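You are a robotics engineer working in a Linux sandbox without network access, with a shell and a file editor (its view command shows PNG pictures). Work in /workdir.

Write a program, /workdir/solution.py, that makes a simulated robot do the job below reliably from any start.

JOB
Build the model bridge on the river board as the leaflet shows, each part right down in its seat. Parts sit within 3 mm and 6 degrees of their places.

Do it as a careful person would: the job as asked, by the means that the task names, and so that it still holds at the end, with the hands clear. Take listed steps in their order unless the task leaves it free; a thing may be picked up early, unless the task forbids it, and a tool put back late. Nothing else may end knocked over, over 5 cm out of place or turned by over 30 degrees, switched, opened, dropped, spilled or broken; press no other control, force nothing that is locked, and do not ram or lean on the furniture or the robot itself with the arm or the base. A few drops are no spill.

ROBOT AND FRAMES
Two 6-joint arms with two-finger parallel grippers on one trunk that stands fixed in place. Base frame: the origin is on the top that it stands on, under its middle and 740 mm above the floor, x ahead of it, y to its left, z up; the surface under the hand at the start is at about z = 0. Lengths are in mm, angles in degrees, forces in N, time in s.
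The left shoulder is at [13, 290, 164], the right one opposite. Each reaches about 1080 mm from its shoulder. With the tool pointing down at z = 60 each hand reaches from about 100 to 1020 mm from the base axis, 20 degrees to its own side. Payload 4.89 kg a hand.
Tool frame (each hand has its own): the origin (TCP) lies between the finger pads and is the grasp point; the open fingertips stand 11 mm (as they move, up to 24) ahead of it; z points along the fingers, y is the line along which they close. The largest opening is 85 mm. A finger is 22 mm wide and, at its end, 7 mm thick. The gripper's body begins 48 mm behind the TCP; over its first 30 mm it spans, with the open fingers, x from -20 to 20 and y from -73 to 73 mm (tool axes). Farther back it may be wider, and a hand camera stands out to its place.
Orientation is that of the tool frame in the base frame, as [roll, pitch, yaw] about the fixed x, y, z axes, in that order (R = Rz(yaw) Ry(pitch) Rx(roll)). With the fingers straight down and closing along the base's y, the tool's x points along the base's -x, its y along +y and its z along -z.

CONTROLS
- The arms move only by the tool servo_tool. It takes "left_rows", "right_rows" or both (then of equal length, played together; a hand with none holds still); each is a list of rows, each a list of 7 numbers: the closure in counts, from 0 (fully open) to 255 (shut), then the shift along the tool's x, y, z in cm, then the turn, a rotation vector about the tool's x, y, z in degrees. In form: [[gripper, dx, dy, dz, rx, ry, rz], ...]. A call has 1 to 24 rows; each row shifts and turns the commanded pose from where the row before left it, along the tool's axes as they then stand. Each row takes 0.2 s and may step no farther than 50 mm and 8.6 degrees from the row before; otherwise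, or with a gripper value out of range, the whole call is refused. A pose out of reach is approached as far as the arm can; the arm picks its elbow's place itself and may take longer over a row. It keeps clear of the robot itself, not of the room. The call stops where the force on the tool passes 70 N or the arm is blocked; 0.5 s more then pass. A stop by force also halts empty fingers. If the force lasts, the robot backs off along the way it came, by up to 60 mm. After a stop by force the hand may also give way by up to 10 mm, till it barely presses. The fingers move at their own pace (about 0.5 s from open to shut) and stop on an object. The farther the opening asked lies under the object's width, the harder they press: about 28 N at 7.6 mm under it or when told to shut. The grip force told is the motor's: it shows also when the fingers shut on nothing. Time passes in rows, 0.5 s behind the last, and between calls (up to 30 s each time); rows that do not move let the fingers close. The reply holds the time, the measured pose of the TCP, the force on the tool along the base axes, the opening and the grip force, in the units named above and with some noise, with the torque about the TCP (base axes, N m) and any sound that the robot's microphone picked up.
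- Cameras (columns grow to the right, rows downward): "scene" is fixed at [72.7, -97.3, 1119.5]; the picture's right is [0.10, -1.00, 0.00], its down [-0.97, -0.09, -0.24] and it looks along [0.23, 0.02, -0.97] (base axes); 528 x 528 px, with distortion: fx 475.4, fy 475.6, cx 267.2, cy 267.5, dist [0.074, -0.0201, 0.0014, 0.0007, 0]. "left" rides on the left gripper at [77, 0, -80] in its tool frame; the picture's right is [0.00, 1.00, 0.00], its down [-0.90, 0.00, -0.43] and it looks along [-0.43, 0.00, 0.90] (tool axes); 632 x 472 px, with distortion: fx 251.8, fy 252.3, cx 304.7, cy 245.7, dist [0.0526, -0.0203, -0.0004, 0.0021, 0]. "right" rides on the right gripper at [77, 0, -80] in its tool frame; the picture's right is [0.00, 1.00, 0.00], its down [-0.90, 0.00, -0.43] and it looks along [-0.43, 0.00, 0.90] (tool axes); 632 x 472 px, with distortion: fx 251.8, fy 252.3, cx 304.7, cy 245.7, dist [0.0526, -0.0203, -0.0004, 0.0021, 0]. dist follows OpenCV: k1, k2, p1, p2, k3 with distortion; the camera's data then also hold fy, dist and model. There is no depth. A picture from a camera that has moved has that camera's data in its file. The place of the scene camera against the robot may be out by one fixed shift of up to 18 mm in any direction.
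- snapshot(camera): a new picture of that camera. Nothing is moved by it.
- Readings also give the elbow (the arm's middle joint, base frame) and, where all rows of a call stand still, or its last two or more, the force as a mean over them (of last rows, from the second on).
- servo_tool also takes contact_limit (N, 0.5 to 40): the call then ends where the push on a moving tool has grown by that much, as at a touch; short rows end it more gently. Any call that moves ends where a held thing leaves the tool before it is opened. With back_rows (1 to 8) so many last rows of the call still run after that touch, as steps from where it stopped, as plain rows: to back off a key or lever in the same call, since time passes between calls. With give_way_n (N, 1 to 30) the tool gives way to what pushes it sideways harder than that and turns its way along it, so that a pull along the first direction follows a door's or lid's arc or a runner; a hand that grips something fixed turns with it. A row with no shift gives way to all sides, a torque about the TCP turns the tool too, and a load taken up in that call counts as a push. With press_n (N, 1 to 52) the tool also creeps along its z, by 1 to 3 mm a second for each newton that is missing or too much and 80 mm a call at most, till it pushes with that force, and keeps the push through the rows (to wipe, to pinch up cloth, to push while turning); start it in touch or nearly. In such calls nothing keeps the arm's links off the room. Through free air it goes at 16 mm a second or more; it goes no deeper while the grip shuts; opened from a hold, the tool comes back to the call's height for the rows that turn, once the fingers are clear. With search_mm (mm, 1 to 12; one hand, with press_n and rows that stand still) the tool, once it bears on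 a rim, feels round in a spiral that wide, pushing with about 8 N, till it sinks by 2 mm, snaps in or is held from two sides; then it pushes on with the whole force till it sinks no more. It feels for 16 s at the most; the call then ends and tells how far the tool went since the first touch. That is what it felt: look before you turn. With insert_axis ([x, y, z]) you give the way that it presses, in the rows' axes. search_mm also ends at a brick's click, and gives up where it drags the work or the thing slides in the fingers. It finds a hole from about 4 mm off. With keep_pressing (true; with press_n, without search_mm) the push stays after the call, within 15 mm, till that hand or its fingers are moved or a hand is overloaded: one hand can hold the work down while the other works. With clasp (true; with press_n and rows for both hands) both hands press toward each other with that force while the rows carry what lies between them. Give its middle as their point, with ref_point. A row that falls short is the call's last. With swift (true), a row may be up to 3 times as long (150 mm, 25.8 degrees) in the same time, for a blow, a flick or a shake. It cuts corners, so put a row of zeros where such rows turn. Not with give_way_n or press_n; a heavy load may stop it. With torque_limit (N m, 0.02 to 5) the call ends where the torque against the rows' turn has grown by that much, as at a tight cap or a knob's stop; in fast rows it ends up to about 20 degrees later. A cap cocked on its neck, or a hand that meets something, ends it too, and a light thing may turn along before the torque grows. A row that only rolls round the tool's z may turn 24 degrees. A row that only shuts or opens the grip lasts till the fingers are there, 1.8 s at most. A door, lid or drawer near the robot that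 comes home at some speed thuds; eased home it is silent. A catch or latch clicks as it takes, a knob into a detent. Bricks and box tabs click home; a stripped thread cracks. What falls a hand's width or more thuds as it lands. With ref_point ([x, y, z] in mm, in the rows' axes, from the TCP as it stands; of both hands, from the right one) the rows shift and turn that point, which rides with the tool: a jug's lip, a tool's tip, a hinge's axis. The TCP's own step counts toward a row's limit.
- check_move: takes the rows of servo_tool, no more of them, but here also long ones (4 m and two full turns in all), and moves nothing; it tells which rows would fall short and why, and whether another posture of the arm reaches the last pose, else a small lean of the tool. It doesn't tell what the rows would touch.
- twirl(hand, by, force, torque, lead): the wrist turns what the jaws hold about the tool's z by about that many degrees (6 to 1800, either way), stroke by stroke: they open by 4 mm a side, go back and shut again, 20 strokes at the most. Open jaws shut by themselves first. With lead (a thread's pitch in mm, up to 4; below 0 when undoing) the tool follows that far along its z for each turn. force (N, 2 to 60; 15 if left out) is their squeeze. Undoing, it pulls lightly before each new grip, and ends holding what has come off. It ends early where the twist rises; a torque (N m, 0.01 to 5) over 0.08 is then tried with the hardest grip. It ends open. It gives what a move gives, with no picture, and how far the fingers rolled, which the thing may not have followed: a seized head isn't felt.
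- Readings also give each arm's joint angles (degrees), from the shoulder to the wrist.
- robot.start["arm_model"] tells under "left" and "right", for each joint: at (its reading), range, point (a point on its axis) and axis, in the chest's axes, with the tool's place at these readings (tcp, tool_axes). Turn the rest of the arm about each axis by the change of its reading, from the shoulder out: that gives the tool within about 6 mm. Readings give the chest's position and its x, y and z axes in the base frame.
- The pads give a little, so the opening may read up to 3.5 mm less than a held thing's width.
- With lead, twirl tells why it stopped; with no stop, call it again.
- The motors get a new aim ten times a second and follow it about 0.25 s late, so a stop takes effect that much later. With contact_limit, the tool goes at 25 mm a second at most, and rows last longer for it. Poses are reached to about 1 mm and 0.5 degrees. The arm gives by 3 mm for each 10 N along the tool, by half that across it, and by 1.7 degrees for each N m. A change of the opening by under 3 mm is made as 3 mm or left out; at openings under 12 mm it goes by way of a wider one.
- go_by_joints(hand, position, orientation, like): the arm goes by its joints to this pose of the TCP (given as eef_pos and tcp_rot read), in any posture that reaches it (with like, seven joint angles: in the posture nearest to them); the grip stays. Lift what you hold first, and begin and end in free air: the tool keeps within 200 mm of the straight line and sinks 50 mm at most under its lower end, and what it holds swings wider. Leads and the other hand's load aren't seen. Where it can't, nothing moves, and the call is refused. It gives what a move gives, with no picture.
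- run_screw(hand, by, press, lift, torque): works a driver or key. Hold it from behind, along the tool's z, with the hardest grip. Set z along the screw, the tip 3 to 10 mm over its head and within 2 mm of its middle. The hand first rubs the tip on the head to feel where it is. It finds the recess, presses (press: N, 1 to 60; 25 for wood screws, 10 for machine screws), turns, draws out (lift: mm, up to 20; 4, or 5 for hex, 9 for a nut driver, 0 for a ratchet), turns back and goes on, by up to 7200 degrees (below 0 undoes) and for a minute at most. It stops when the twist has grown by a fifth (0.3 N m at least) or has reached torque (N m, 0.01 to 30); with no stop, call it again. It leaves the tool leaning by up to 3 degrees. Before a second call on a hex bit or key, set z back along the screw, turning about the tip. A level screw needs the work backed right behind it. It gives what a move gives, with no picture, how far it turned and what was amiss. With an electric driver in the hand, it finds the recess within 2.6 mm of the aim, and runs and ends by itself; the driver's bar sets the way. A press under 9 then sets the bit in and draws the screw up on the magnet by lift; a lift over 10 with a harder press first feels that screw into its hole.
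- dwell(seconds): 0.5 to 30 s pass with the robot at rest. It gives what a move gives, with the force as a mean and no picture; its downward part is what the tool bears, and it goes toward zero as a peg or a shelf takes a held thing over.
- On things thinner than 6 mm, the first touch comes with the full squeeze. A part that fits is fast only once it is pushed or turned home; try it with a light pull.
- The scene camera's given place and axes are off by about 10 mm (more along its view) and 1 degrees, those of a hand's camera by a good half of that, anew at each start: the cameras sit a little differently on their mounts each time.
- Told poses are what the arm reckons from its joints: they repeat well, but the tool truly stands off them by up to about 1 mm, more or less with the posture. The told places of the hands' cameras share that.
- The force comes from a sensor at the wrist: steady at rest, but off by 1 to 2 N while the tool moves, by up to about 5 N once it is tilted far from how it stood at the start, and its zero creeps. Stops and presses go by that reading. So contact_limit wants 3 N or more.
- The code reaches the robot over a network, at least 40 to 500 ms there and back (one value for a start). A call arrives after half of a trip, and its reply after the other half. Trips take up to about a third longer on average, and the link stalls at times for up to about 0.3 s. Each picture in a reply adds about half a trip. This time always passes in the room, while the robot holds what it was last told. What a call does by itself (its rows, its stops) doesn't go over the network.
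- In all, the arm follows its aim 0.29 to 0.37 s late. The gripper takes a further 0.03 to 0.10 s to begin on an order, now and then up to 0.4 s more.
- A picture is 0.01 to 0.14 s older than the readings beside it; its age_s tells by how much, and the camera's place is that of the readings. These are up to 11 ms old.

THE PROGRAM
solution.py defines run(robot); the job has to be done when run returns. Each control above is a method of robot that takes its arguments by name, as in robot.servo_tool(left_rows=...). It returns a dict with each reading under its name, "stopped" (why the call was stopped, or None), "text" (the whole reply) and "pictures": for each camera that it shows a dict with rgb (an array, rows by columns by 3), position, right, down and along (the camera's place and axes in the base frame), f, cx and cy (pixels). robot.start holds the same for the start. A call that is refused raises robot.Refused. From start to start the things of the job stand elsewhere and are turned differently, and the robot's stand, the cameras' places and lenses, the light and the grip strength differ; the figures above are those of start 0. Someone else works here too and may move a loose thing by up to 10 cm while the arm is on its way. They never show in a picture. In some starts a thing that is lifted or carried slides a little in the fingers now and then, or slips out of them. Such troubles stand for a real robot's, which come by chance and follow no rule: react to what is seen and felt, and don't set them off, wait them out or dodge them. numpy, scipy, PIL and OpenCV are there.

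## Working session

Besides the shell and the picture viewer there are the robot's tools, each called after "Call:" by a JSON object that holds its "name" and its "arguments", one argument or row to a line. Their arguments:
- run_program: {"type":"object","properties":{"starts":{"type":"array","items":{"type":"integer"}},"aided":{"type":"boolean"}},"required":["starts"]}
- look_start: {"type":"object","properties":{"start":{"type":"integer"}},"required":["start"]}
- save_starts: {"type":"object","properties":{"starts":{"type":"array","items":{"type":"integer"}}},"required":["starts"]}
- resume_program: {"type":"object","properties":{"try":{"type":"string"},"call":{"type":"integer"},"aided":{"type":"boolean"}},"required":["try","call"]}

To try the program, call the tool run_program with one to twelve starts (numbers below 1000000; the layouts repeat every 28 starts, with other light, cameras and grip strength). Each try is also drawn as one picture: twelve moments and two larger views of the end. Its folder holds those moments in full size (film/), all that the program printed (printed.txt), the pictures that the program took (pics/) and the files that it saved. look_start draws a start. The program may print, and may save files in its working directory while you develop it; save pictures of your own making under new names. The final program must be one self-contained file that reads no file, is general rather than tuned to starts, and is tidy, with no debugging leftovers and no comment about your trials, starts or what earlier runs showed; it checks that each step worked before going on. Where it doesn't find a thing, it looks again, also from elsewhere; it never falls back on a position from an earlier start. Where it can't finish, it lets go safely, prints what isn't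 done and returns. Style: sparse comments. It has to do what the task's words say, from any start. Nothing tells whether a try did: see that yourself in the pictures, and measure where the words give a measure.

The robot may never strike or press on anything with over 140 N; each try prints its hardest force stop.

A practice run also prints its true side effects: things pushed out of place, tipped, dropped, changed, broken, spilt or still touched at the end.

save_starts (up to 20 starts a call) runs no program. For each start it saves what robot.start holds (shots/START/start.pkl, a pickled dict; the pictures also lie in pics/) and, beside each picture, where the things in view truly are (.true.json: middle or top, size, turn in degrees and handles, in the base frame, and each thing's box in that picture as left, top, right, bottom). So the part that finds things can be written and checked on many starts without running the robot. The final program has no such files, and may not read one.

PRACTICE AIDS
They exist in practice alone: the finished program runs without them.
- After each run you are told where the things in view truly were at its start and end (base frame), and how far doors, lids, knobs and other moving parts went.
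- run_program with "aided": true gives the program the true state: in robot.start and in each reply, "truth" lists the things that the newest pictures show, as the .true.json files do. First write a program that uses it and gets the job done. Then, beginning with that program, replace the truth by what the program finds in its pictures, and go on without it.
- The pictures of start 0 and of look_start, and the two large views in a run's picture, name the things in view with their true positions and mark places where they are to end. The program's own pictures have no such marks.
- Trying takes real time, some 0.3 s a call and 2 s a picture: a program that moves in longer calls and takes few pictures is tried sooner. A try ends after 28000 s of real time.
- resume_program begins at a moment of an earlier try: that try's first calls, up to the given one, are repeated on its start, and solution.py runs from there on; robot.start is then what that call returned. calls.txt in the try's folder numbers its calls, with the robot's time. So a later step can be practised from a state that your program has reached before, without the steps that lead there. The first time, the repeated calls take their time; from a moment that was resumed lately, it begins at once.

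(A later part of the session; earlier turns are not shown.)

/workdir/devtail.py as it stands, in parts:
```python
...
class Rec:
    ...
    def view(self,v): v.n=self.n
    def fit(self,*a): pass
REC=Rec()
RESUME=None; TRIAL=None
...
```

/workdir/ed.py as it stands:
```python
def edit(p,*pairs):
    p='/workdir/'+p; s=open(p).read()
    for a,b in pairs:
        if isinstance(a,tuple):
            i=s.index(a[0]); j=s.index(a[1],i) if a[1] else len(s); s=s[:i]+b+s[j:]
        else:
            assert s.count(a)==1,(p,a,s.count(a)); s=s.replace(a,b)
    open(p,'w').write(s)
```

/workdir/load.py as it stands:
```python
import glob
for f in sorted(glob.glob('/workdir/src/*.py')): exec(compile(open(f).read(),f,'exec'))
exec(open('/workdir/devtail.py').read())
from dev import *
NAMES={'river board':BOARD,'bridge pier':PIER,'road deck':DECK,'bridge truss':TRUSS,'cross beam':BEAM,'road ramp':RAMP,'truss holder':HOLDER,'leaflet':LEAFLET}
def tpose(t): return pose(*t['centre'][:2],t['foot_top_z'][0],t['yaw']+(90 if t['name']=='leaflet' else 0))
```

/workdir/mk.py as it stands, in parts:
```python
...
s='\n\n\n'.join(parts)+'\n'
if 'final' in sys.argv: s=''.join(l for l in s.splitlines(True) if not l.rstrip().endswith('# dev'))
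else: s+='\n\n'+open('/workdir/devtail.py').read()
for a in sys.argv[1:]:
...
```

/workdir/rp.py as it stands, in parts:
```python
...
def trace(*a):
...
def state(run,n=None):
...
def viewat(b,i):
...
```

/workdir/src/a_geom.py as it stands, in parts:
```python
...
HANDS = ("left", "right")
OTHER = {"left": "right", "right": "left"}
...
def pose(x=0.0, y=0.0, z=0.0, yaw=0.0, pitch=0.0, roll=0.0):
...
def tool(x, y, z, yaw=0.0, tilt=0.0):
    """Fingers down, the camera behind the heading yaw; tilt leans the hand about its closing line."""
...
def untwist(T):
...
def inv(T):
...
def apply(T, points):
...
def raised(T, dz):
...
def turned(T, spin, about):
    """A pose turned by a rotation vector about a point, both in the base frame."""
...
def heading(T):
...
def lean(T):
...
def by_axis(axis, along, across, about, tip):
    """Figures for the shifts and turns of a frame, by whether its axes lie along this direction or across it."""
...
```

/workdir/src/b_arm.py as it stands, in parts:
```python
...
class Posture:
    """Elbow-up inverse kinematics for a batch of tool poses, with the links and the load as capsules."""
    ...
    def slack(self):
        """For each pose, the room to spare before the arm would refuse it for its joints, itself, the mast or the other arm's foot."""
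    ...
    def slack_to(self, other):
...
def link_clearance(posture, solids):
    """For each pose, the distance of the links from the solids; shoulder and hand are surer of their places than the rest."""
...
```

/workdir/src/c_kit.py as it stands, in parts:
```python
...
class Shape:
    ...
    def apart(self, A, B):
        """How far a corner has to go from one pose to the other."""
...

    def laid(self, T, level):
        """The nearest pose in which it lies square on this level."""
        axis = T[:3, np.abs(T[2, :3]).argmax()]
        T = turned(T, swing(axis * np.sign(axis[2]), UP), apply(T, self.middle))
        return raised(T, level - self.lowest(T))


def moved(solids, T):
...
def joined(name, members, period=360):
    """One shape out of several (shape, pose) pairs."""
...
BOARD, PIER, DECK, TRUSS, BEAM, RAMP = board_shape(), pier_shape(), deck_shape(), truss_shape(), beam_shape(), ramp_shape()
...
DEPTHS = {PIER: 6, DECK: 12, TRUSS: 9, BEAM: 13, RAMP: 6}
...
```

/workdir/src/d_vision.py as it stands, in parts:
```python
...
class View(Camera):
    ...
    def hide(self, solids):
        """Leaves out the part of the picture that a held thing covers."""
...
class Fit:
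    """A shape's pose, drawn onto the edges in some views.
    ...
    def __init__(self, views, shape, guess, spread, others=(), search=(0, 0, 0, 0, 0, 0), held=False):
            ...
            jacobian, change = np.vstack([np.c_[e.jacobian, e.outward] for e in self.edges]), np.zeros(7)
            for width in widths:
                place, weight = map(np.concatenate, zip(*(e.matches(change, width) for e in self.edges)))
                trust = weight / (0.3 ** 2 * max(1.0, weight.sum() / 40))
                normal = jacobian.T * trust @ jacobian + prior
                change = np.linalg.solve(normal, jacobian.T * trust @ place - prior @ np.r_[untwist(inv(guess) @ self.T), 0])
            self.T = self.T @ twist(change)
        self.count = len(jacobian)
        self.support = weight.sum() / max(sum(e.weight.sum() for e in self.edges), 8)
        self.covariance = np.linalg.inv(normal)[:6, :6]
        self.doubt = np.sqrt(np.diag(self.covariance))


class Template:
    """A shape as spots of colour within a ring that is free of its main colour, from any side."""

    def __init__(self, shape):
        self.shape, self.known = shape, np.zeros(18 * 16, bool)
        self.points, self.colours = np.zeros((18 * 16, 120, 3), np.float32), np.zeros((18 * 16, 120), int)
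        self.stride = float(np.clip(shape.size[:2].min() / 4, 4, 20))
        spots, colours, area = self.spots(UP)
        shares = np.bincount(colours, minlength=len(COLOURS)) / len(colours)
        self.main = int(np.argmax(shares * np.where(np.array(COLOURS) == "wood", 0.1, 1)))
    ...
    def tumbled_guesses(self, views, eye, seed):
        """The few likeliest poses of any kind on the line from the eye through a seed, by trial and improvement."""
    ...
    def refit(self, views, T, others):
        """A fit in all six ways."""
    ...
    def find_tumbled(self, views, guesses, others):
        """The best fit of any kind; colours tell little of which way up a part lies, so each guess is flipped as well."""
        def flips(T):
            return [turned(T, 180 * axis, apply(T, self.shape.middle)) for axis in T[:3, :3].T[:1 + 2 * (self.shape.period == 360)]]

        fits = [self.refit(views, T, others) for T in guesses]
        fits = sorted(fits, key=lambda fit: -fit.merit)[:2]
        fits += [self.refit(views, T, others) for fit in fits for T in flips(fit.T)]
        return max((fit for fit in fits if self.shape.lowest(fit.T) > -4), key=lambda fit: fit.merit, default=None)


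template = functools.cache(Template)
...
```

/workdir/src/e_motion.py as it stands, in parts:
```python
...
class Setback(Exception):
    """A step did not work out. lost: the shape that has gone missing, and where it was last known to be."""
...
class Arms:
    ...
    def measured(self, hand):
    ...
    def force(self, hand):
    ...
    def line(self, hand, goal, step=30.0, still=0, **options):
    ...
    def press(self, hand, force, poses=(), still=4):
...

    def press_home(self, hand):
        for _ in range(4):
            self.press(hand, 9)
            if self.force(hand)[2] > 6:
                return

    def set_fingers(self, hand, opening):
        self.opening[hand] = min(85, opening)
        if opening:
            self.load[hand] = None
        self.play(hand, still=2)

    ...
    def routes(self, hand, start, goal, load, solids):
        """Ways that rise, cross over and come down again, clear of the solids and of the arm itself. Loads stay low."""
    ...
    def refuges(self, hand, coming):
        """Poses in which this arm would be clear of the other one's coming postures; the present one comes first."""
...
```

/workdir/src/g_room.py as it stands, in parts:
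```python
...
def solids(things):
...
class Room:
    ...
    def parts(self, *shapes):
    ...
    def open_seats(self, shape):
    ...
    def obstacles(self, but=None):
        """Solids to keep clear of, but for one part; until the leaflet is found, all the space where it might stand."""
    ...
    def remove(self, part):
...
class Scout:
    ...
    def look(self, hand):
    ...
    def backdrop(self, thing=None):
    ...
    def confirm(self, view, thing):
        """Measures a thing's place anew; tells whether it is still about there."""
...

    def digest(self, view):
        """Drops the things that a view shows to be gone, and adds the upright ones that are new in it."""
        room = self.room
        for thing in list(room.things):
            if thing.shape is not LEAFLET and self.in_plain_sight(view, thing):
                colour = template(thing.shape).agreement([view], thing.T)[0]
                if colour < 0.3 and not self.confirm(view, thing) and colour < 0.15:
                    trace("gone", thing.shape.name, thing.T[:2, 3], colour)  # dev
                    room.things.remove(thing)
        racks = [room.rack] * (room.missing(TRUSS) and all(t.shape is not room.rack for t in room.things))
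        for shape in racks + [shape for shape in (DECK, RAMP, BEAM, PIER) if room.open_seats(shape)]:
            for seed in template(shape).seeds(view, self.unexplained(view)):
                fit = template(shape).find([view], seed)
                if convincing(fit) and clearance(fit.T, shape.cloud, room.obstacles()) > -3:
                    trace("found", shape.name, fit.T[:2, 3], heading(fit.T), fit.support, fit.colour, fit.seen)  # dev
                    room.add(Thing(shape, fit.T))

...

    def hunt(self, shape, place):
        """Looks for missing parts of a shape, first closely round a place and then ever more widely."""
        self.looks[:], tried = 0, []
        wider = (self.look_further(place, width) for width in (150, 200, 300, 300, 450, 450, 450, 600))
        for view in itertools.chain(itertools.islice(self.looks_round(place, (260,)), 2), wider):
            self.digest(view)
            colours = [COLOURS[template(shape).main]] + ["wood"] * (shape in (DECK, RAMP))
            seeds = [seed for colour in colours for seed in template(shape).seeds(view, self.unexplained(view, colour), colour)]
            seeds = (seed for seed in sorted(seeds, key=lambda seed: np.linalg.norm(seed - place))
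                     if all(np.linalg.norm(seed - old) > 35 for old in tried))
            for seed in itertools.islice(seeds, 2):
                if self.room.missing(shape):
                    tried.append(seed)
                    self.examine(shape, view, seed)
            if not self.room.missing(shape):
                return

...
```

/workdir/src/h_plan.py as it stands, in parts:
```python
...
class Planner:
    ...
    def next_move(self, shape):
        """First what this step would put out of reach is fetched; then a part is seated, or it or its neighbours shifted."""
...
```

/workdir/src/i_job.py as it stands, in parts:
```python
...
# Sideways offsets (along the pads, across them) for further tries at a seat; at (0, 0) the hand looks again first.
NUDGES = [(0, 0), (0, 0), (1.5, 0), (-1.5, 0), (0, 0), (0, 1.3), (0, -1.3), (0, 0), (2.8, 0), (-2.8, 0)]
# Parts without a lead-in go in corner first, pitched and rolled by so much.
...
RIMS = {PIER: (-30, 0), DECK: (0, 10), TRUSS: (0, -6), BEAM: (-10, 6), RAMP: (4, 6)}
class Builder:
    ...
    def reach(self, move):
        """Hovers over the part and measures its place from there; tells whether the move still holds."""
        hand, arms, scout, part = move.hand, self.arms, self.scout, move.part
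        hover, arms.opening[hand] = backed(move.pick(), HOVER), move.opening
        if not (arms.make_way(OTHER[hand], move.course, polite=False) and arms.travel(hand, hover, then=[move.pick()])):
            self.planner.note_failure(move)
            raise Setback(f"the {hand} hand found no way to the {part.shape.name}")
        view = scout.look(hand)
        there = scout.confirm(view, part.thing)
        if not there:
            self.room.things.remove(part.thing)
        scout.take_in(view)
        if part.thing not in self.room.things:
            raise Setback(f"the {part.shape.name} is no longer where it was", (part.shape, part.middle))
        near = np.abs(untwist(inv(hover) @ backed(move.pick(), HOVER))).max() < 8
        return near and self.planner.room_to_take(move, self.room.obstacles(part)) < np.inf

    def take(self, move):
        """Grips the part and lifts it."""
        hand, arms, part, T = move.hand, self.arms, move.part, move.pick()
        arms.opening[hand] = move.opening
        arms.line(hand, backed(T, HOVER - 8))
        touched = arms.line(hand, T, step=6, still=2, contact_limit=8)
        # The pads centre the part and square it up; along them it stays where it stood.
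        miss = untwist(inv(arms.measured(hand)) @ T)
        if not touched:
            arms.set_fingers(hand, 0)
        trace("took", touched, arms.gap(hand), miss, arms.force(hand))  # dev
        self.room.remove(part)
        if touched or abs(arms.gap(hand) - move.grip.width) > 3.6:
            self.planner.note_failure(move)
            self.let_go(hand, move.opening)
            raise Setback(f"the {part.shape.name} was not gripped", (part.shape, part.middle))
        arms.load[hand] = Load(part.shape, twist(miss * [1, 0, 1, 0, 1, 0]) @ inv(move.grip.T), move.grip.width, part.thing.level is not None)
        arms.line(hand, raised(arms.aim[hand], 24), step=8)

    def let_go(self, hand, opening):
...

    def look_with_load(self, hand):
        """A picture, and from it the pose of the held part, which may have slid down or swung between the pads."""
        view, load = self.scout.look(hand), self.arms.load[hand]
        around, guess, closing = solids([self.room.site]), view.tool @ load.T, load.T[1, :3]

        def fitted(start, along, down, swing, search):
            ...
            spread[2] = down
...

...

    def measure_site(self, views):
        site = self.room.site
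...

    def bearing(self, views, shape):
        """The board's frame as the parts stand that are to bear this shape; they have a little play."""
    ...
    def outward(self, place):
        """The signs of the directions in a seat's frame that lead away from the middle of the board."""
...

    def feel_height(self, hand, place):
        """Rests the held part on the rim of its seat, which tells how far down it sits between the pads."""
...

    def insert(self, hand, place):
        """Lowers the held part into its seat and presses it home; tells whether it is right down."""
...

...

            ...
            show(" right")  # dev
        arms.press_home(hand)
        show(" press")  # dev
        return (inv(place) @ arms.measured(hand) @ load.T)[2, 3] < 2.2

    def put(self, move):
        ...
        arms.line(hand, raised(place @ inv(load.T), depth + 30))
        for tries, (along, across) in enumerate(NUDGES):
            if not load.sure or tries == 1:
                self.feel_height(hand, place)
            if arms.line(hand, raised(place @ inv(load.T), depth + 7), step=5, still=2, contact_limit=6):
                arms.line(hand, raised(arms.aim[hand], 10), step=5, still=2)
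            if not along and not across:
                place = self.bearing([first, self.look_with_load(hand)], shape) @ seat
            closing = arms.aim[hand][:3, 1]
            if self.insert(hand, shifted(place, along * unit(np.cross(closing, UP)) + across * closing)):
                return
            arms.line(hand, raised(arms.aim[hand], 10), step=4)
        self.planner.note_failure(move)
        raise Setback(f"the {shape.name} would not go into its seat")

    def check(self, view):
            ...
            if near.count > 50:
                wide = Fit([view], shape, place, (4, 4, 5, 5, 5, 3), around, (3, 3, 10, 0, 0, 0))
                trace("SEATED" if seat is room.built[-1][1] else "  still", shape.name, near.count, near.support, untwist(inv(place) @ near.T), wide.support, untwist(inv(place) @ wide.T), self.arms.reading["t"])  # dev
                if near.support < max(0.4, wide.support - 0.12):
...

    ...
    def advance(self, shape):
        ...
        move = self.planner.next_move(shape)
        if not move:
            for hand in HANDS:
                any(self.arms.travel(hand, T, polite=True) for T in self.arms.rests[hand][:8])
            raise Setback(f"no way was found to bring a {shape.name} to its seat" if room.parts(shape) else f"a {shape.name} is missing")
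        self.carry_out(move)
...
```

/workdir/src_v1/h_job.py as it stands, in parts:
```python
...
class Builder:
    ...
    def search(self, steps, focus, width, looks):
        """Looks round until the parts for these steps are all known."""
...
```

```bash
cd /workdir && export OMP_NUM_THREADS=1 OPENBLAS_NUM_THREADS=1 && cp -r src src_v2a && cat > e.py <<'E'
from ed import edit
edit('src/d_vision.py',
("""        self.support = weight.sum() / max(sum(e.weight.sum() for e in self.edges), 8)
""","""        total = sum(e.weight.sum() for e in self.edges)
        self.support, self.evidence = weight.sum() / max(total, 8), weight.sum() - 0.3 * total
"""),
("""class Template:
""","""def strongest(fits):
    return max(fits, key=lambda fit: fit.evidence)


class Template:
"""),
(("""        \"\"\"The best fit of any kind; colours""","""        return max((fit for fit in fits if self.shape.lowest"""),
"""        \"\"\"The best fit of any kind; colours tell little of which way up a part lies, so the best are flipped and slid as well.\"\"\"
        def flips(T):
            return [T] + [turned(T, 180 * axis, apply(T, self.shape.middle)) for axis in T[:3, :3].T[:1 + 2 * (self.shape.period == 360)]]

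        fits = sorted((self.refit(views, T, others) for T in guesses), key=lambda fit: -fit.merit)[:2]
        for flipped in [T for fit in fits for T in flips(fit.T)]:
            slid = strongest(Fit(views, self.shape, T, (5, 5, 5, 8, 8, 8), others, (5, 5, 5, 0, 0, 0)) for T in self.shape.slides(flipped))
            fits.append(self.refit(views, slid.T, others))
"""))
edit('src/c_kit.py',
("""    def laid(self, T, level):
""","""    def slides(self, T, share=0.25):
        \"\"\"Poses in steps along its length, out to a share of that either way.\"\"\"
        n = int(share * self.size.max() / 10)
        return [T @ pose(*(10 * i * (self.size == self.size.max()))) for i in range(-n, n + 1)]

    def laid(self, T, level):
"""))
E
python e.py && cat > t_a.py <<'E'
exec(open('/workdir/rp.py').read())
R,b=state('014_start13',194)
th=b.room.parts(TRUSS)[0].thing
for n,i in ((194,198),(219,227)):
  R,b=state('014_start13',n); th=b.room.parts(TRUSS)[0].thing
  v=viewat(b,i); b.scout.confirm(v,th)
  for p in b.room.parts(TRUSS):
    around=b.scout.backdrop(th)+[s for j,(m,T) in enumerate(th.shape.members) if j!=p.index for s in moved(m.solids,th.T@T)]
    t0=time.time()
    fs=[Fit([v],TRUSS,T,(6,0.7,0.5,0.7,0.3,0.4),around,(6,0,0,0,0,0)) for T in TRUSS.slides(p.T,0.36)]
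    print(i,p.index,' '.join(f'{untwist(inv(p.T)@f.T)[0]:.0f}:{f.support:.2f}/{f.evidence:.0f}' for f in fs),time.time()-t0)
R,b=state('014_start13',247)
idx=[i for i in range(247,262) if R[i][0]=='snapshot']; print(idx)
views=[viewat(b,i) for i in idx[1:]]; seed=np.array([271.1,-384.1,61.2])
t0=time.time()
g=template(TRUSS).tumbled_guesses(views,views[0].T[:3,3],seed)
for T in g: trace(untwist(T))
g+=[T for T in b.room.site.T @ np.array(b.room.open_seats(TRUSS))]
f=template(TRUSS).find_tumbled(views,g,b.scout.backdrop()); trace(f.support,f.colour,untwist(inv(g[-1])@f.T),time.time()-t0)
E
python t_a.py
```

```text
confirm rack 0.57 0.69 0.98 386 [ 1.6 -0.3  0.9 -0.4  0.3  0.1]
198 1 -59:0.28/-3 -52:0.33/4 -41:0.36/8 -28:0.41/13 -19:0.46/20 -11:0.53/30 1:0.50/26 13:0.52/29 21:0.57/33 32:0.81/61 42:0.65/39 54:0.61/29 63:0.61/23 0.3652646541595459
198 2 -60:0.34/3 -42:0.49/13 -42:0.49/15 -22:0.29/-1 -19:0.28/-2 -0:0.55/26 -0:0.67/41 12:0.20/-13 22:0.22/-12 34:0.20/-14 42:0.36/8 46:0.23/-9 65:0.30/-0 0.3401796817779541
confirm rack 0.80 0.91 0.94 231 [-0.7  0.4 -0.7  0.4 -0.3  0.1]
227 1 -54:0.33/3 -54:0.33/3 -42:0.38/10 -32:0.38/9 -20:0.44/16 -13:0.54/25 -0:0.75/46 10:0.57/32 19:0.49/24 29:0.46/20 41:0.48/22 52:0.43/16 52:0.43/16 0.33384227752685547
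[247, 252, 255, 258, 261]
[ 259.2 -372.   122.6 -119.4 -130.    -7.6]
[ 265.3 -425.2    2.7  -59.1  -64.9  -72.5]
[ 259.9 -373.9   66.2    5.2    0.2  -85.8]
[ 263.6 -365.9   22.8   69.1   68.   -65.7]
[ 259.8 -365.5   70.1  127.6 -117.4   20.5]
0.66 0.76 [24.1  0.2  8.5 -0.   0.1  0.8] 11.81
```

```bash
cd /workdir && export OMP_NUM_THREADS=1 OPENBLAS_NUM_THREADS=1 && cat > e.py <<'E'
from ed import edit
edit('src/g_room.py',
("""    def digest(self, view):
""","""    def locate(self, view, part):
        \"\"\"Measures a part's place anew, or drops it if it is gone; a truss may have been pushed along its slot.\"\"\"
        room, thing, members = self.room, part.thing, list(part.thing.shape.members)
        if not self.confirm(view, thing):
            room.things.remove(thing)
        elif len(members) > 1:
            around = self.backdrop(thing) + moved(joined("rest", members[:part.index] + members[part.index + 1:]).solids, thing.T)
            fit = strongest(Fit([view], TRUSS, T, (6, 0.7, 0.5, 0.7, 0.3, 0.4), around, (6, 0, 0, 0, 0, 0)) for T in TRUSS.slides(part.T, 0.36))
            trace(" slot", fit.support, fit.count, untwist(inv(part.T) @ fit.T))  # dev
            if fit.support < 0.5:
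                room.remove(part)
            elif TRUSS.apart(fit.T, part.T) > 3:
                members[part.index] = TRUSS, inv(thing.T) @ fit.T
                thing.shape = room.rack = joined("rack", members)

    def digest(self, view):
"""),
("""    def hunt(self, shape, place):
""","""    def hunt(self, shape, place):
"""))
edit('src/i_job.py',
("""NUDGES = [(0, 0), (0, 0), (1.5, 0), (-1.5, 0), (0, 0), (0, 1.3), (0, -1.3), (0, 0), (2.8, 0), (-2.8, 0)]""",
 """NUDGES = [(0, 0), (0, 0), (1.5, 0), (-1.5, 0), (0, 0), (0, 1.3), (0, -1.3)]"""),
("""        there = scout.confirm(view, part.thing)
        if not there:
            self.room.things.remove(part.thing)
""","""        scout.locate(view, part)
"""),
("""        arms.line(hand, raised(arms.aim[hand], 24), step=8)
""","""        if TRIAL: TRIAL(self, hand, "took")  # dev
        arms.line(hand, raised(arms.aim[hand], 24), step=8)
"""),
(("""    def look_with_load(self, hand):""","""    def measure_site"""),
"""    def look_with_load(self, hand, level=False):
        \"\"\"A picture, and from it the pose of the held part, which may have slid between the pads and, unless level, swung.\"\"\"
        view, load = self.scout.look(hand), self.arms.load[hand]
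        around, guess, closing = solids([self.room.site]), view.tool @ load.T, load.T[1, :3]
        REC.note(hand, load.shape.name, load.T, self.scout.mounts[hand], self.room.site.T, [(s.name, T) for s, T in self.room.built], level)  # dev

        def fitted(start, along, down, swing, search=0):
            spread = by_axis(closing, 0.3, along, swing, 0.4)
            spread[2] = down
            return Fit([view], load.shape, start, spread, around, search * spread * (spread > 1), held=True)

        near = fitted(guess, 0.6, 0.15, 1)
        if level:
            wide = strongest(fitted(T, 4, 0.15, 1, 1.6) for T in load.shape.slides(guess))
        else:
            starts = [turned(guess, angle * view.tool[:3, 1], view.tool[:3, 3]) for angle in range(-30, 31, 6)]
            wide = strongest(fitted(fitted(T, 4, 5, 1, 1.6).T, 2, 3, 3) for T in starts)
        trace(" held", near.count, near.support, near.evidence, untwist(inv(guess) @ near.T), wide.support, wide.evidence, untwist(inv(guess) @ wide.T))  # dev
        slid = wide.evidence > max(1.15 * near.evidence, 0) + 3 and load.shape.apart(near.T, wide.T) > 1.5
        fit, load.sure = wide if slid else near, load.sure and (level or not slid)
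        load.T = inv(view.tool) @ fit.T
        view.hide(moved(load.shape.solids, fit.T))
        return view

"""),
(("""    def feel_height(self, hand, place):""","""    def insert(self"""),
"""    def square_up(self, hand, place):
        \"\"\"Presses the held part onto the rim of its seat, which levels it and tells how far down it sits between the pads.\"\"\"
        arms, load = self.arms, self.arms.load[hand]
        rim = place @ pose(*(self.outward(place)[:2] * RIMS[load.shape]), DEPTHS[load.shape])
        arms.line(hand, raised(rim @ inv(load.T), 14), step=10)
        if not arms.line(hand, raised(rim @ inv(load.T), -16), step=2, contact_limit=3.5):
            raise Setback(f"the {load.shape.name} is not in the fingers as it seemed")
        arms.press_home(hand, 18)
        T = arms.measured(hand) @ load.T
        trace(" felt", untwist(inv(rim) @ T), arms.force(hand))  # dev
        load.T, load.sure = inv(arms.measured(hand)) @ raised(T, rim[2, 3] - T[2, 3]), True
        arms.line(hand, raised(rim @ inv(load.T), 8), step=5)

"""),
("        arms.press_home(hand)\n","        arms.press_home(hand, 9)\n"),
(("""        for tries, (along, across) in enumerate(NUDGES):""","""            closing = arms.aim"""),
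"""        for tries, (along, across) in enumerate(NUDGES):
            anew = not along and not across
            doubtful = not load.sure or anew and tries > 0
            if doubtful:
                self.square_up(hand, place)
            if arms.line(hand, raised(place @ inv(load.T), depth + 7), step=5, still=2, contact_limit=6):
                arms.line(hand, raised(arms.aim[hand], 10), step=5, still=2)
            if anew:
                place = self.bearing([first, self.look_with_load(hand, doubtful)], shape) @ seat
            if not load.sure:
                continue
"""),
("""                wide = Fit([view], shape, place, (4, 4, 5, 5, 5, 3), around, (3, 3, 10, 0, 0, 0))
""","""                wide = strongest(Fit([view], shape, T, (4, 4, 5, 5, 5, 3), around, (5, 5, 10, 0, 0, 0)) for T in shape.slides(place))
"""),
("""        if not move:
            for hand in HANDS:
""","""        if not move:
            room.things = [thing for thing in room.things if thing.level is not None]
            for hand in HANDS:
"""),
)
edit('src/e_motion.py',
(("    def press_home(self, hand):","    def set_fingers"),
"""    def press_home(self, hand, force):
        for _ in range(4):
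            self.press(hand, force)
            if self.force(hand)[2] > 0.7 * force:
                return

"""))
edit('devtail.py',("    def fit(self,*a): pass\n","""    def note(self,*a):
        with open('notes.pkl','ab') as fh: pickle.dump((self.n,*a),fh)
"""))
E
python e.py && cat > tr_slide.py <<'E'
_rng=np.random.default_rng(5)
def TRIAL(b,hand,when):
    load=b.arms.load[hand]
    if when=='took':
        a=_rng.choice([-1,1])*_rng.uniform(8,20)*(_rng.random()<0.75); d=_rng.uniform(0,6)
        T=b.arms.aim[hand]; P=T@load.T
        P=raised(turned(P,a*T[:3,1],apply(T,[0,0,10])),d); b.true=load.T; load.T=inv(T)@P
        trace('FAKE SLIDE',load.shape.name,untwist(inv(load.T)@b.true))
E
python mk.py tr_slide.py
```

```text
2174 lines
```

Call:
{"name": "run_program", "arguments": {
  "starts": [14,15]
}}

```text
start 14: the program ran to its end; ended at 511 s after 244 calls; force stops 0; side effects: none; picture: runs/015_start14/film.png
truly, at the start (base frame, mm): river board middle [285.0, 2.0, 10.0], turned -90.0 degrees; bridge pier middle [100.0, 279.0, 23.0], turned -161.0 degrees; road ramp middle [559.0, -345.0, 24.0], turned -142.0 degrees; bridge pier middle [425.0, 181.0, 23.0], turned -166.0 degrees; road ramp middle [189.0, -379.0, 24.0], turned 59.0 degrees; road deck middle [450.0, 341.0, 7.0], turned 160.0 degrees; bridge truss middle [386.0, 30.0, 48.0], turned -92.0 degrees; bridge truss middle [430.0, 28.0, 48.0], turned -92.0 degrees; cross beam middle [418.0, -112.0, 10.0], turned -104.0 degrees; cross beam middle [138.0, -193.0, 10.0], turned -134.0 degrees; cross beam middle [459.0, -246.0, 10.0], turned 155.0 degrees; leaflet middle [603.0, -59.0, 133.0], turned -90.0 degrees; truss holder middle [408.0, 29.0, 13.0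], turned -92.0 degrees
truly, at the end (base frame, mm): river board middle [285.0, 2.0, 10.0], turned -90.0 degrees; bridge pier middle [284.0, -85.0, 37.0], turned -90.0 degrees; road ramp middle [559.0, -345.0, 24.0], turned -142.0 degrees; bridge pier middle [286.0, 91.0, 37.0], turned -90.0 degrees; road ramp middle [189.0, -379.0, 24.0], turned 59.0 degrees; road deck middle [285.0, 2.0, 55.0], turned 90.0 degrees; bridge truss middle [262.0, 2.0, 89.0], turned -90.0 degrees; bridge truss middle [307.0, 2.0, 89.0], turned -90.0 degrees; cross beam middle [74.0, -217.0, 5.0], turned 1.0 degrees; cross beam middle [284.0, -40.0, 122.0], turned 90.0 degrees; truss holder middle [408.0, 29.0, 13.0], turned -92.0 degrees
the beam slipped out of the right hand
the beam slipped out of the left hand
the right hand found no way to the beam
the right hand found no way to the beam
the right hand found no way to the beam
the right hand found no way to the beam
the right hand found no way to the beam
the right hand found no way to the beam
the right hand found no way to the beam
the right hand found no way to the beam
Not in place: 1 x beam, 2 x ramp

start 15: the program ran to its end; ended at 624 s after 363 calls; force stops 0; side effects: none; picture: runs/015_start15/film.png
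truly, at the start (base frame, mm): river board middle [204.0, 42.0, 10.0], turned -82.0 degrees; bridge pier middle [61.0, 258.0, 23.0], turned -117.0 degrees; road ramp middle [212.0, -306.0, 24.0], turned 26.0 degrees; bridge pier middle [357.0, 198.0, 23.0], turned 140.0 degrees; road ramp middle [344.0, -421.0, 24.0], turned 159.0 degrees; road deck middle [333.0, 415.0, 7.0], turned 3.0 degrees; bridge truss middle [349.0, 39.0, 48.0], turned -93.0 degrees; bridge truss middle [393.0, 37.0, 48.0], turned -93.0 degrees; cross beam middle [381.0, -136.0, 10.0], turned -57.0 degrees; cross beam middle [336.0, -329.0, 10.0], turned -47.0 degrees; cross beam middle [380.0, -279.0, 10.0], turned 92.0 degrees; leaflet middle [532.0, -91.0, 133.0], turned -88.0 degrees; truss holder middle [371.0, 38.0, 13.0], turned -93.0 degrees
truly, at the end (base frame, mm): river board middle [205.0, 42.0, 10.0], turned -82.0 degrees; bridge pier middle [216.0, -45.0, 37.0], turned -82.0 degrees; road ramp middle [183.0, 201.0, 38.0], turned -82.0 degrees; bridge pier middle [192.0, 130.0, 37.0], turned 98.0 degrees; road ramp middle [226.0, -116.0, 38.0], turned 98.0 degrees; road deck middle [204.0, 42.0, 55.0], turned -82.0 degrees; bridge truss middle [226.0, 45.0, 89.0], turned -83.0 degrees; bridge truss middle [182.0, 39.0, 89.0], turned -83.0 degrees; cross beam middle [199.0, 84.0, 122.0], turned -82.0 degrees; cross beam middle [209.0, 1.0, 122.0], turned -82.0 degrees; cross beam middle [205.0, 43.0, 122.0], turned 98.0 degrees; truss holder middle [371.0, 38.0, 13.0], turned -93.0 degrees; leaflet middle [532.0, -91.0, 133.0], turned -88.0 degrees
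no way was found to carry the ramp
no way was found to carry the ramp
the ramp slipped out of the left hand
the ramp is no longer where it was
The bridge is built.
```

```bash
cd /workdir && cat > sh.py <<'E'
import sys,re
# compact trace: sh.py run [from] [to] [-regex to drop]
run=sys.argv[1]; a=int(sys.argv[2]) if len(sys.argv)>2 else 0; z=int(sys.argv[3]) if len(sys.argv)>3 else 9999
keep=sys.argv[4] if len(sys.argv)>4 else None
for l in open(f'/workdir/runs/{run}/trace.txt'):
    n=int(l.split()[0][1:])
    if not a<=n<=z: continue
    if keep:
        if not re.search(keep,l): continue
    elif re.search(r'CHECKPOINT| site | bearers |chart|  still|lookout| board |  take ',l): continue
    l=l.replace('-0.0','0').replace('0.0 ','0 ') if False else re.sub(r'(?<![\d.])-?0\.0(?!\d)','0',l)
    print(l,end='')
E
python sh.py 015_start14 38 9999 | cut -c1-170
```

```text
#39 confirm pier 0.67 0.94 1.00 177 [0.8 0.3 0.7 -0.1 0 0.5]
#42 took False 24.10 [-0.1 -0.1 -0.5 -0.2 -0.2 0.1] [0.1 -0.1 0.8]
#42 FAKE SLIDE pier [0 8.2 -0.4 17.7 0 0]
#47  held 153 0.25 -4.54 [-0.2 2.1 0.2 3.4 0.3 0] 0.59 29.57 [-0.2 6.6 0.4 17.2 0.3 0]
#51  felt [-0.5 -0.3 1.8 -0.4 0.3 -0.1] [-2.9 0.9 13.8]
#54  held 160 0.66 37.06 [0.1 1.0 0.5 0 -0.3 0.1] 0.66 36.43 [0.1 1.1 0.4 0.1 -0.3 0.1]
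#56  down [0.4 0.4 0.6 0.1 -0.1 0] [-0.1 -0.7 1.0] True
#57  press [0.3 0.1 0.4 0 -0.2 0] [0.9 1.3 7.8] False
#60 SEATED pier 172 0.72 [0 0 -0.1 -0.2 0.1 0.1] 0.72 [0 0 -0.1 -0.2 0.1 0.1] 114.10
#60 move pier right 2.31 [99.9 278.3 36.5] 109.71 0.12 44 to [285.1 -85.8 14.4] True
#67 confirm pier 0.69 0.90 1.00 184 [0.2 0.8 -1.1 0.3 -0.1 -0.3]
#70 took False 24.10 [-0.5 0.6 -1.7 0.1 -0.3 0.2] [-0.6 -1.3 0.6]
#70 FAKE SLIDE pier [0 4.0 -2.1 8.6 0 0]
#74  held 152 0.70 39.38 [0 2.0 -0.1 6.8 -0.4 0.1] 0.76 44.78 [0 2.8 -0.6 7.4 -0.4 0.2]
#77  held 159 0.67 38.10 [0 0.1 -0.1 0.6 0 -0.1] 0.68 38.51 [0.1 0.4 -0.5 0.7 -0.1 -0.1]
#79  down [0.2 -1.0 5.6 -0.2 0.1 0] [-0.3 0 0.4] True
#80  press [-0.4 -1.2 1.4 -0.6 0 -0.1] [-1.4 1.8 6.3] False
#83 SEATED pier 176 0.75 [-0.1 -0.3 0.4 -0.3 0.1 0.1] 0.75 [-0.1 -0.7 1.0 -0.6 0.1 0.1] 160.80
#83 move deck right 2.51 [448.8 339.6 22.5] 160.29 0.11 78 to [285.4 2.5 48.3] True
#86 confirm deck 0.87 0.80 1.00 330 [-0.6 -1.5 -0.7 0.1 0.2 0.1]
#89 took False 58.10 [0 -0.4 -0.5 0.1 0.1 -0.1] [0 -1.2 2.5]
#89 FAKE SLIDE deck [0 0 -3.9 0 0 0]
#93  held 302 0.39 18.57 [0.4 -0.1 -1.4 -0.5 -2.1 -0.1] 0.88 114.79 [0.2 0.2 -4.7 -0.1 0 0.1]
#97  felt [0.5 -0.6 3.5 -0.1 0.2 0.1] [-3.5 -2.3 12.7]
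#100  held 320 0.84 110.21 [-0.1 -0.3 0.4 -1.8 0.1 0] 0.84 110.24 [-0.1 -0.3 0.4 -1.8 0.1 0]
#102  down [-0.4 0.3 1.1 0 0 0] [-0.7 -0.1 1.1] True
#104  press [-0.1 0.2 0.7 0.3 0 0.1] [-1.5 0.6 7.7] False
#107 SEATED deck 330 0.87 [0 0 0.1 -0.2 0.1 0.1] 0.87 [0 -0.1 0.1 -0.2 0.1 0.1] 208.60
#107 move truss right 1.60 [385.2 30.1 81.4] 87.59 0.43 26 to [263.4 2.1 53.2] True
#110 confirm rack 0.78 0.67 0.91 352 [0.2 -0.4 -1.0 0.1 -0.3 0.3]
#110  slot 0.87 133 [0.1 0 -0.3 0 0 -0.1]
#113 took False 5.90 [0.3 -0.1 0.1 -0.3 0 -0.4] [-0.7 -0.6 0.6]
#113 FAKE SLIDE truss [-12.0 0 -4.7 0 10.8 0]
#117  held 102 0.55 22.43 [-1.8 -0.2 -0.1 0 1.2 -0.5] 0.75 44.82 [-11.7 -0.4 -4.7 -0.3 10.6 -0.2]
#121  felt [0.4 0.3 -0.3 0.2 -0.1 0.1] [-1.9 -2.4 14.2]
#124  held 105 0.76 45.32 [0 0.3 -0.1 0.2 -0.1 0.2] 0.76 45.35 [0 0.3 -0.1 0.2 -0.1 0.2]
#126  down [-0.1 -1.0 9.3 -10.2 0 -0.3] [-1.1 0.9 0.5] True
#127  slide [-0.1 1.2 6.9 -10.2 0.1 -0.2] [-0.5 0.7 0] False
#128  right [0.4 1.1 0.2 -0.4 -0.2 -0.2] [-2.3 0.4 5.5] False
#129  press [0.6 1.1 0.2 -0.4 -0.2 -0.2] [-2.7 0.5 8.3] False
#132 SEATED truss 133 0.85 [-0.1 0.1 0 0 0.1 0] 0.85 [-0.1 0.1 0 0 0.1 0] 254.50
#132 move truss right 1.66 [429.7 28.1 80.5] 87.86 0.09 26 to [306.6 2.5 53.0] True
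#135 confirm rack 0.85 0.81 0.94 286 [0.1 0.2 -0.3 0.1 -0.1 0]
#135  slot 0.85 133 [-0.1 0 -0.2 0 0.1 0]
#138 took False 5.90 [0.2 -0.1 -0.4 -0.1 0 0.3] [-0.7 -1.1 0]
#138 FAKE SLIDE truss [-18.9 0 0.1 0 18.1 0]
#142  held 90 0.44 11.97 [-1.6 -0.1 0 0.1 1.6 -0.7] 0.79 48.25 [-18.8 0 0.8 -0.2 17.8 0]
#146  felt [1.1 -1.1 0.1 -0.3 -0.3 0.1] [-0.2 -3.5 14.6]
#149  held 105 0.80 50.06 [0.3 -0.2 0 -0.1 -0.3 -0.1] 0.80 50.05 [0.3 -0.2 0 -0.1 -0.3 -0.1]
#151  down [-0.2 1.8 9.1 10.5 0 0.1] [-0.8 -0.7 1.1] True
#152  slide [-0.7 -0.3 8.8 10.6 0 0.1] [0.6 -0.1 2.6] False
#153  right [-1.1 0 7.2 0.4 0.4 -0.2] [-0.4 -0.3 4.1] False
#156  press [-0.4 -0.2 -0.4 0.4 -0.1 -0.1] [-0.4 0.9 8.7] False
#159 SEATED truss 266 0.89 [0.1 0.3 -0.1 0.3 -0.1 0] 0.89 [0.2 0.4 0 0.3 -0.2 0] 304.40
#159 move beam right 1.86 [417.8 -112.2 28.0] 165.20 0.40 30 to [284.5 1.9 112.2] True
#162 confirm beam 0.95 0.82 1.00 106 [0.7 0 0 0.1 -0.4 0.7]
#165 took False 9.90 [-0.3 0.7 -0.2 0.1 -0.1 0] [-0.6 -0.5 0]
#165 FAKE SLIDE beam [0 5.9 -2.4 16.1 0 0]
#169  held 69 0.53 11.48 [0.1 -1.0 -0.1 2.1 0.2 0] 0.69 20.02 [-0.2 5.7 -1.9 16.0 0.3 0.1]
#173  felt [0.8 -0.8 -0.2 -0.2 -0.2 -0.2] [-0.4 -2.8 15.3]
#176  held 69 0.86 25.55 [0 0 0 0.4 0.1 -0.1] 0.87 25.59 [0 0 0 0.5 0.1 -0.1]
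#178  down [-0.4 0.9 0.1 0.3 0.5 0] [-0.4 0 1.2] True
#179  press [-0.2 0.6 -0.1 0.4 0.4 0] [-1.7 0.2 7.7] False
#182 SEATED beam 104 0.75 [-0.1 0.2 0.2 0.1 0.1 0.3] 0.82 [-0.3 -10.0 14.9 -0.7 1.1 0.3] 349.40
#182 move beam right 2.00 [459.3 -246.7 28.0] 245.21 0.20 30 to [284.5 -39.8 112.3] True
#186 confirm beam 0.96 0.93 1.00 105 [0.3 -0.2 0 0.1 -0.2 -0.3]
#189 took False 9.90 [-1.0 0.1 -0.1 0.1 -0.2 -0.1] [-0.9 -0.6 0.2]
#189 FAKE SLIDE beam [0 7.0 -2.6 18.6 0 0]
#194  held 76 0.67 19.22 [0.2 -1.5 -0.1 3.0 0.3 -0.2] 0.82 26.63 [-0.3 6.2 -1.8 18.2 0.4 0.3]
#198  felt [1.1 -0.7 -0.2 -0.1 -0.2 0.2] [-0.9 -2.6 15.3]
#201  held 73 0.87 28.25 [0.2 -0.2 -0.1 0.1 -0.1 -0.2] 0.87 28.26 [0.1 -0.2 -0.1 0.1 -0.1 -0.2]
#203  down [-0.6 1.1 0.2 0.2 0.1 0.1] [-0.5 1.2 1.6] True
#204  press [-0.4 0.5 0 0.1 0.1 0.1] [-1.5 0.9 6.8] False
#207 SEATED beam 105 0.76 [0 0.4 0.1 0.4 0 0.1] 0.79 [0.1 -10.6 15.9 -1.2 0 0.1] 407.00
#207 move beam right 3.60 [135.5 -191.2 29.4] 136.41 10.17 30 to [284.8 43.9 112.8] True
#210 confirm beam 0.96 0.81 1.00 100 [0.3 -0.2 0.3 0.3 -0.2 0.3]
#213 took False 9.90 [0.4 0.2 -0.1 0 -0.1 0.1] [-1.0 0 -0.2]
#213 FAKE SLIDE beam [0 -7.9 -3.7 -18.4 0 0]
#216 STOP stopped in row 8 (right hand): the held thing left the tool; the commanded pose is now the measured one
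#216 SETBACK the beam slipped out of the right hand 424.50 [214.5 -96.4 145.4]
#228 examined beam [152.7 -170.8 20.0] 4 0.80 0.87 4.00 [159.1 -164.5 3.6 21.8 -88.6 19.5]
#228 move beam left 23.34 [139.9 -174.4 20.4] 205.02 45.72 82 to [160.0 -160.0 0] False
#233 confirm beam 0.88 0.87 1.00 162 [1.5 -0.3 0.3 -0.1 0.6 1.3]
#236 took False 62.00 [1.0 1.1 -0.5 -0.3 0 -0.4] [-0.1 -1.2 0.5]
#236 FAKE SLIDE beam [-2.0 0 1.4 0 8.2 0]
#241 STOP stopped in row 5 (left hand): the held thing left the tool; the commanded pose is now the measured one
#241 SETBACK the beam slipped out of the left hand 476.00 [150.8 -167.5 139.4]
#244 found beam [80.1 -214.7] -0.38 0.57 0.40 1.00
#244 move beam right 4.04 [80.4 -209.9 30.1] 89.75 20.04 30 to [284.8 43.9 112.8] True
#244 SETBACK the right hand found no way to the beam 510.20 None
#244 move beam right 5.54 [80.4 -209.9 30.1] 269.75 20.04 30 to [284.8 43.9 112.8] True
#244 SETBACK the right hand found no way to the beam 510.20 None
#244 move beam right 11.04 [80.4 -209.9 30.1] 89.75 20.04 30 to [284.8 43.9 112.8] True
#244 SETBACK the right hand found no way to the beam 510.20 None
#244 move beam right 12.54 [80.4 -209.9 30.1] 269.75 20.04 30 to [284.8 43.9 112.8] True
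#244 SETBACK the right hand found no way to the beam 510.20 None
#244 move beam right 15.98 [80.4 -205.6 29.2] 89.92 40.04 30 to [284.8 43.9 112.8] True
#244 SETBACK the right hand found no way to the beam 510.20 None
#244 move beam right 17.48 [80.4 -205.6 29.2] 269.92 40.04 30 to [284.8 43.9 112.8] True
#244 SETBACK the right hand found no way to the beam 510.20 None
#244 move beam right 21.04 [80.4 -209.9 30.1] 89.75 20.04 30 to [284.8 43.9 112.8] True
#244 SETBACK the right hand found no way to the beam 510.20 None
#244 move beam right 22.54 [80.4 -209.9 30.1] 269.75 20.04 30 to [284.8 43.9 112.8] True
#244 SETBACK the right hand found no way to the beam 510.20 None
```

```bash
cd /workdir && python sh.py 015_start15 0 9999 'FAKE|felt|SETB|STOP|laid|exam|found|gone|doubt|SEATED|move' | sed -n '11,200p' | cut -c1-150; export OMP_NUM_THREADS=1 OPENBLAS_NUM_THREADS=1; cat > t_a.py <<'E'
exec(open('/workdir/rp.py').read())
import os
R,b=state('015_start14',244)
a=b.arms
for h in HANDS: trace(h,a.aim[h][:3,3],heading(a.aim[h])+180,lean(a.aim[h]),Posture(h,a.aim[h]).slack(),Posture(h,a.aim[h]).slack_to(Posture(OTHER[h],a.aim[OTHER[h]])),link_clearance(Posture(h,a.aim[h]),b.room.obstacles()+[b.room.clutter]))
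b.planner.failures=[]
m=b.planner.next_move(BEAM)
for T in a.refuges('left',m.course)[:6]:
    ps=list(itertools.islice(a.routes('left',a.aim['left'],T,None,b.room.obstacles()),12))
    trace(T[:3,3],len(ps),[round(Posture('left',p).slack_to(Posture('right',a.aim['right'])).min()) for p in ps])
E
python t_a.py
```

```text
#50 FAKE SLIDE pier [0 8.2 -0.4 17.7 0 0]
#58  felt [0.1 0.2 -0.2 -0.4 0 -0.1] [-3.2 2.1 14.4]
#67 SEATED pier 178 0.72 [-0.2 -0.6 0.7 -0.7 0.4 0] 0.71 [-0.4 -1.4 1.7 -1.1 0.6 0] 107.50
#67 move pier right 2.93 [63.1 256.0 37.8] 332.69 9.91 44 to [216.7 -44.8 14.1] True
#76 FAKE SLIDE pier [0 -4.4 -2.2 -8.6 0 0]
#84  felt [-0.5 0.3 1.4 0.4 0.1 0.2] [-0.2 -4.0 15.3]
#93 SEATED pier 137 0.61 [0.4 -0.3 -1.0 -0.7 -0.8 0.3] 0.62 [1.0 -2.1 -3.6 -2.4 -1.9 0.4] 154.70
#93 move deck left 1.74 [333.6 415.2 21.2] 2.66 0.11 78 to [204.4 42.4 48.3] True
#101 FAKE SLIDE deck [0 0 -3.9 0 0 0]
#109  felt [0.7 0.1 0 -0.3 0 0] [-1.6 1.8 14.0]
#119 SEATED deck 330 0.86 [0 0 0.1 0.1 0 0.1] 0.86 [0 0 0.1 0.2 0 0.1] 200.00
#119 move truss left 1.43 [348.7 39.5 81.4] 87.02 0.38 26 to [226.5 45.8 53.4] True
#126 FAKE SLIDE truss [-12.1 0 -4.7 0 10.8 0]
#134  felt [-1.3 -0.2 -3.5 0 0.5 0.1] [-1.3 1.5 14.2]
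#146 SEATED truss 205 0.79 [0.4 -0.7 -0.2 -0.9 -0.1 0] 0.82 [0.5 -0.9 -0.2 -1.0 -0.2 0] 245.10
#146 move truss left 1.54 [393.2 37.0 80.2] 87.07 0.09 26 to [183.5 39.7 53.3] True
#152 FAKE SLIDE truss [-19.0 0 0 0 18.1 0]
#160  felt [-0.4 0 -0.3 0.2 -0.3 0.1] [-1.1 2.7 14.8]
#172  felt [-0.5 -0.7 0 -0.1 0.4 -0.2] [-1.4 2.9 14.5]
#183 SEATED truss 166 0.75 [0.6 0.2 0.3 -0.1 -0.7 0] 0.63 [5.8 -0.7 6.1 -1.4 0 -0.1] 305.00
#183 move beam right 1.82 [380.5 -279.4 28.1] 1.50 0.17 30 to [204.0 42.7 112.3] True
#191 FAKE SLIDE beam [0 -6.0 -2.5 -16.1 0 0]
#199  felt [-0.1 -0.5 -0.7 -0.3 0 0] [0 -2.5 14.6]
#208 SEATED beam 108 0.86 [-0.1 0.2 -0.4 -0.1 -0.1 -0.1] 0.87 [0 0 -0.6 -0.2 -0.4 -0.1] 346.80
#208 move beam right 1.96 [380.6 -136.7 28.2] 213.40 0.33 30 to [198.6 85.0 112.1] True
#215 FAKE SLIDE beam [0 6.9 -2.9 18.6 0 0]
#226  felt [0.2 -1.2 -0.5 -0.1 -0.3 0] [0.1 -1.4 14.9]
#235 SEATED beam 102 0.78 [0 0 -0.1 -0.1 0 -0.2] 0.78 [0 0 -0.1 -0.1 -0.2 -0.2] 398.80
#235 move beam right 2.32 [338.6 -327.6 29.5] 222.87 10.37 30 to [210.7 0 112.5] True
#242 FAKE SLIDE beam [0 -8.0 -4.2 -18.4 0 0]
#251  felt [0.5 -1.3 0 -0.2 -0.1 0] [0.5 -3.2 15.6]
#260 SEATED beam 103 0.76 [-0.3 0.5 0.2 -0.1 0.3 -0.3] 0.77 [-0.3 0.3 0.7 0 0.4 -0.2] 451.20
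#260 move ramp right 1.91 [332.7 -416.8 34.6] 339.78 9.69 64 to [227.0 -117.0 14.8] True
#267 FAKE SLIDE ramp [-3.4 0 2.4 0 8.2 0]
#275  felt [0.4 -0.2 -0.6 0.5 -0.3 0] [-1.4 -2.6 13.7]
#286 SEATED ramp 192 0.78 [0.6 0.1 0.7 0.2 -1.0 0] 0.82 [3.5 0.4 5.8 0.6 -1.9 0.1] 497.20
#286 move ramp left 2.60 [225.0 -299.5 34.3] 25.27 0.70 64 to [182.6 199.6 14.9] True
#295 FAKE SLIDE ramp [6.6 0 -4.1 0 -14.0 0]
#304 SETBACK no way was found to carry the ramp 518.30 None
#308 laid ramp [321.1 199.9 17.0 0.3 0.1 119.8] 16.73
#310 move ramp left 1.51 [314.2 212.0 33.4] 119.85 0.00 64 to [182.6 199.6 14.9] True
#316 FAKE SLIDE ramp [7.9 0 -4.1 0 -17.7 0]
#317 SETBACK no way was found to carry the ramp 543.60 None
#318 STOP stopped in row 4 (left hand): the held thing left the tool; the commanded pose is now the measured one
#318 SETBACK the ramp slipped out of the left hand 545.10 [320.7 201.0 94.4]
#322 found ramp [327.9 204.1] 122.55 0.74 0.65 1.00
#322 move ramp right 2.53 [320.5 215.8 32.8] 122.55 0.28 64 to [182.6 199.6 14.9] True
#327 doubt ramp 0.05 -0.17 1.00 210
#327 found ramp [332.2 286.4] 122.37 0.64 0.70 0.70
#327 SETBACK the ramp is no longer where it was 560.00 [328.0 204.0 23.3]
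#327 move ramp left 1.49 [324.8 298.3 33.8] 122.37 0.13 64 to [182.6 199.6 14.9] True
#336 FAKE SLIDE ramp [-7.1 0 0.4 0 16.4 0]
#345  felt [-0.4 0.5 -0.6 0.2 -0.1 -0.4] [-3.3 2.9 13.6]
#356 SEATED ramp 192 0.73 [0.1 0 0.4 0 -0.7 0.3] 0.73 [0.2 0.1 0.4 0.1 -0.9 0.3] 613.40
#359 SEATED ramp 85 0.78 [0.4 -0.2 0.9 0 -0.3 0.3] 0.74 [5.2 -1.6 8.5 -2.5 -3.5 -0.8] 616.80
#362 SEATED ramp 197 0.70 [0.8 0.4 0.8 1.0 -0.8 0.5] 0.73 [5.7 -0.7 9.0 2.1 -1.8 0.5] 621.10
left [ 152.8 -184.5  260.2] 278.72 179.84 [45.6] [145.8] [36.9]
right [-315.6 -283.5  380. ] 160.05 179.92 [45.6] [145.8] [40.]
  chart beam left 2.50 False False False
  chart beam left 2.75 False False False
  chart beam right 4.04 True True 37
[453.9 489.5 380. ] 0 []
[453.9 489.5 500. ] 0 []
[355.4 472.1 380. ] 0 []
[355.4 472.1 500. ] 0 []
[446.4 316.5 380. ] 0 []
[446.4 316.5 500. ] 0 []
```

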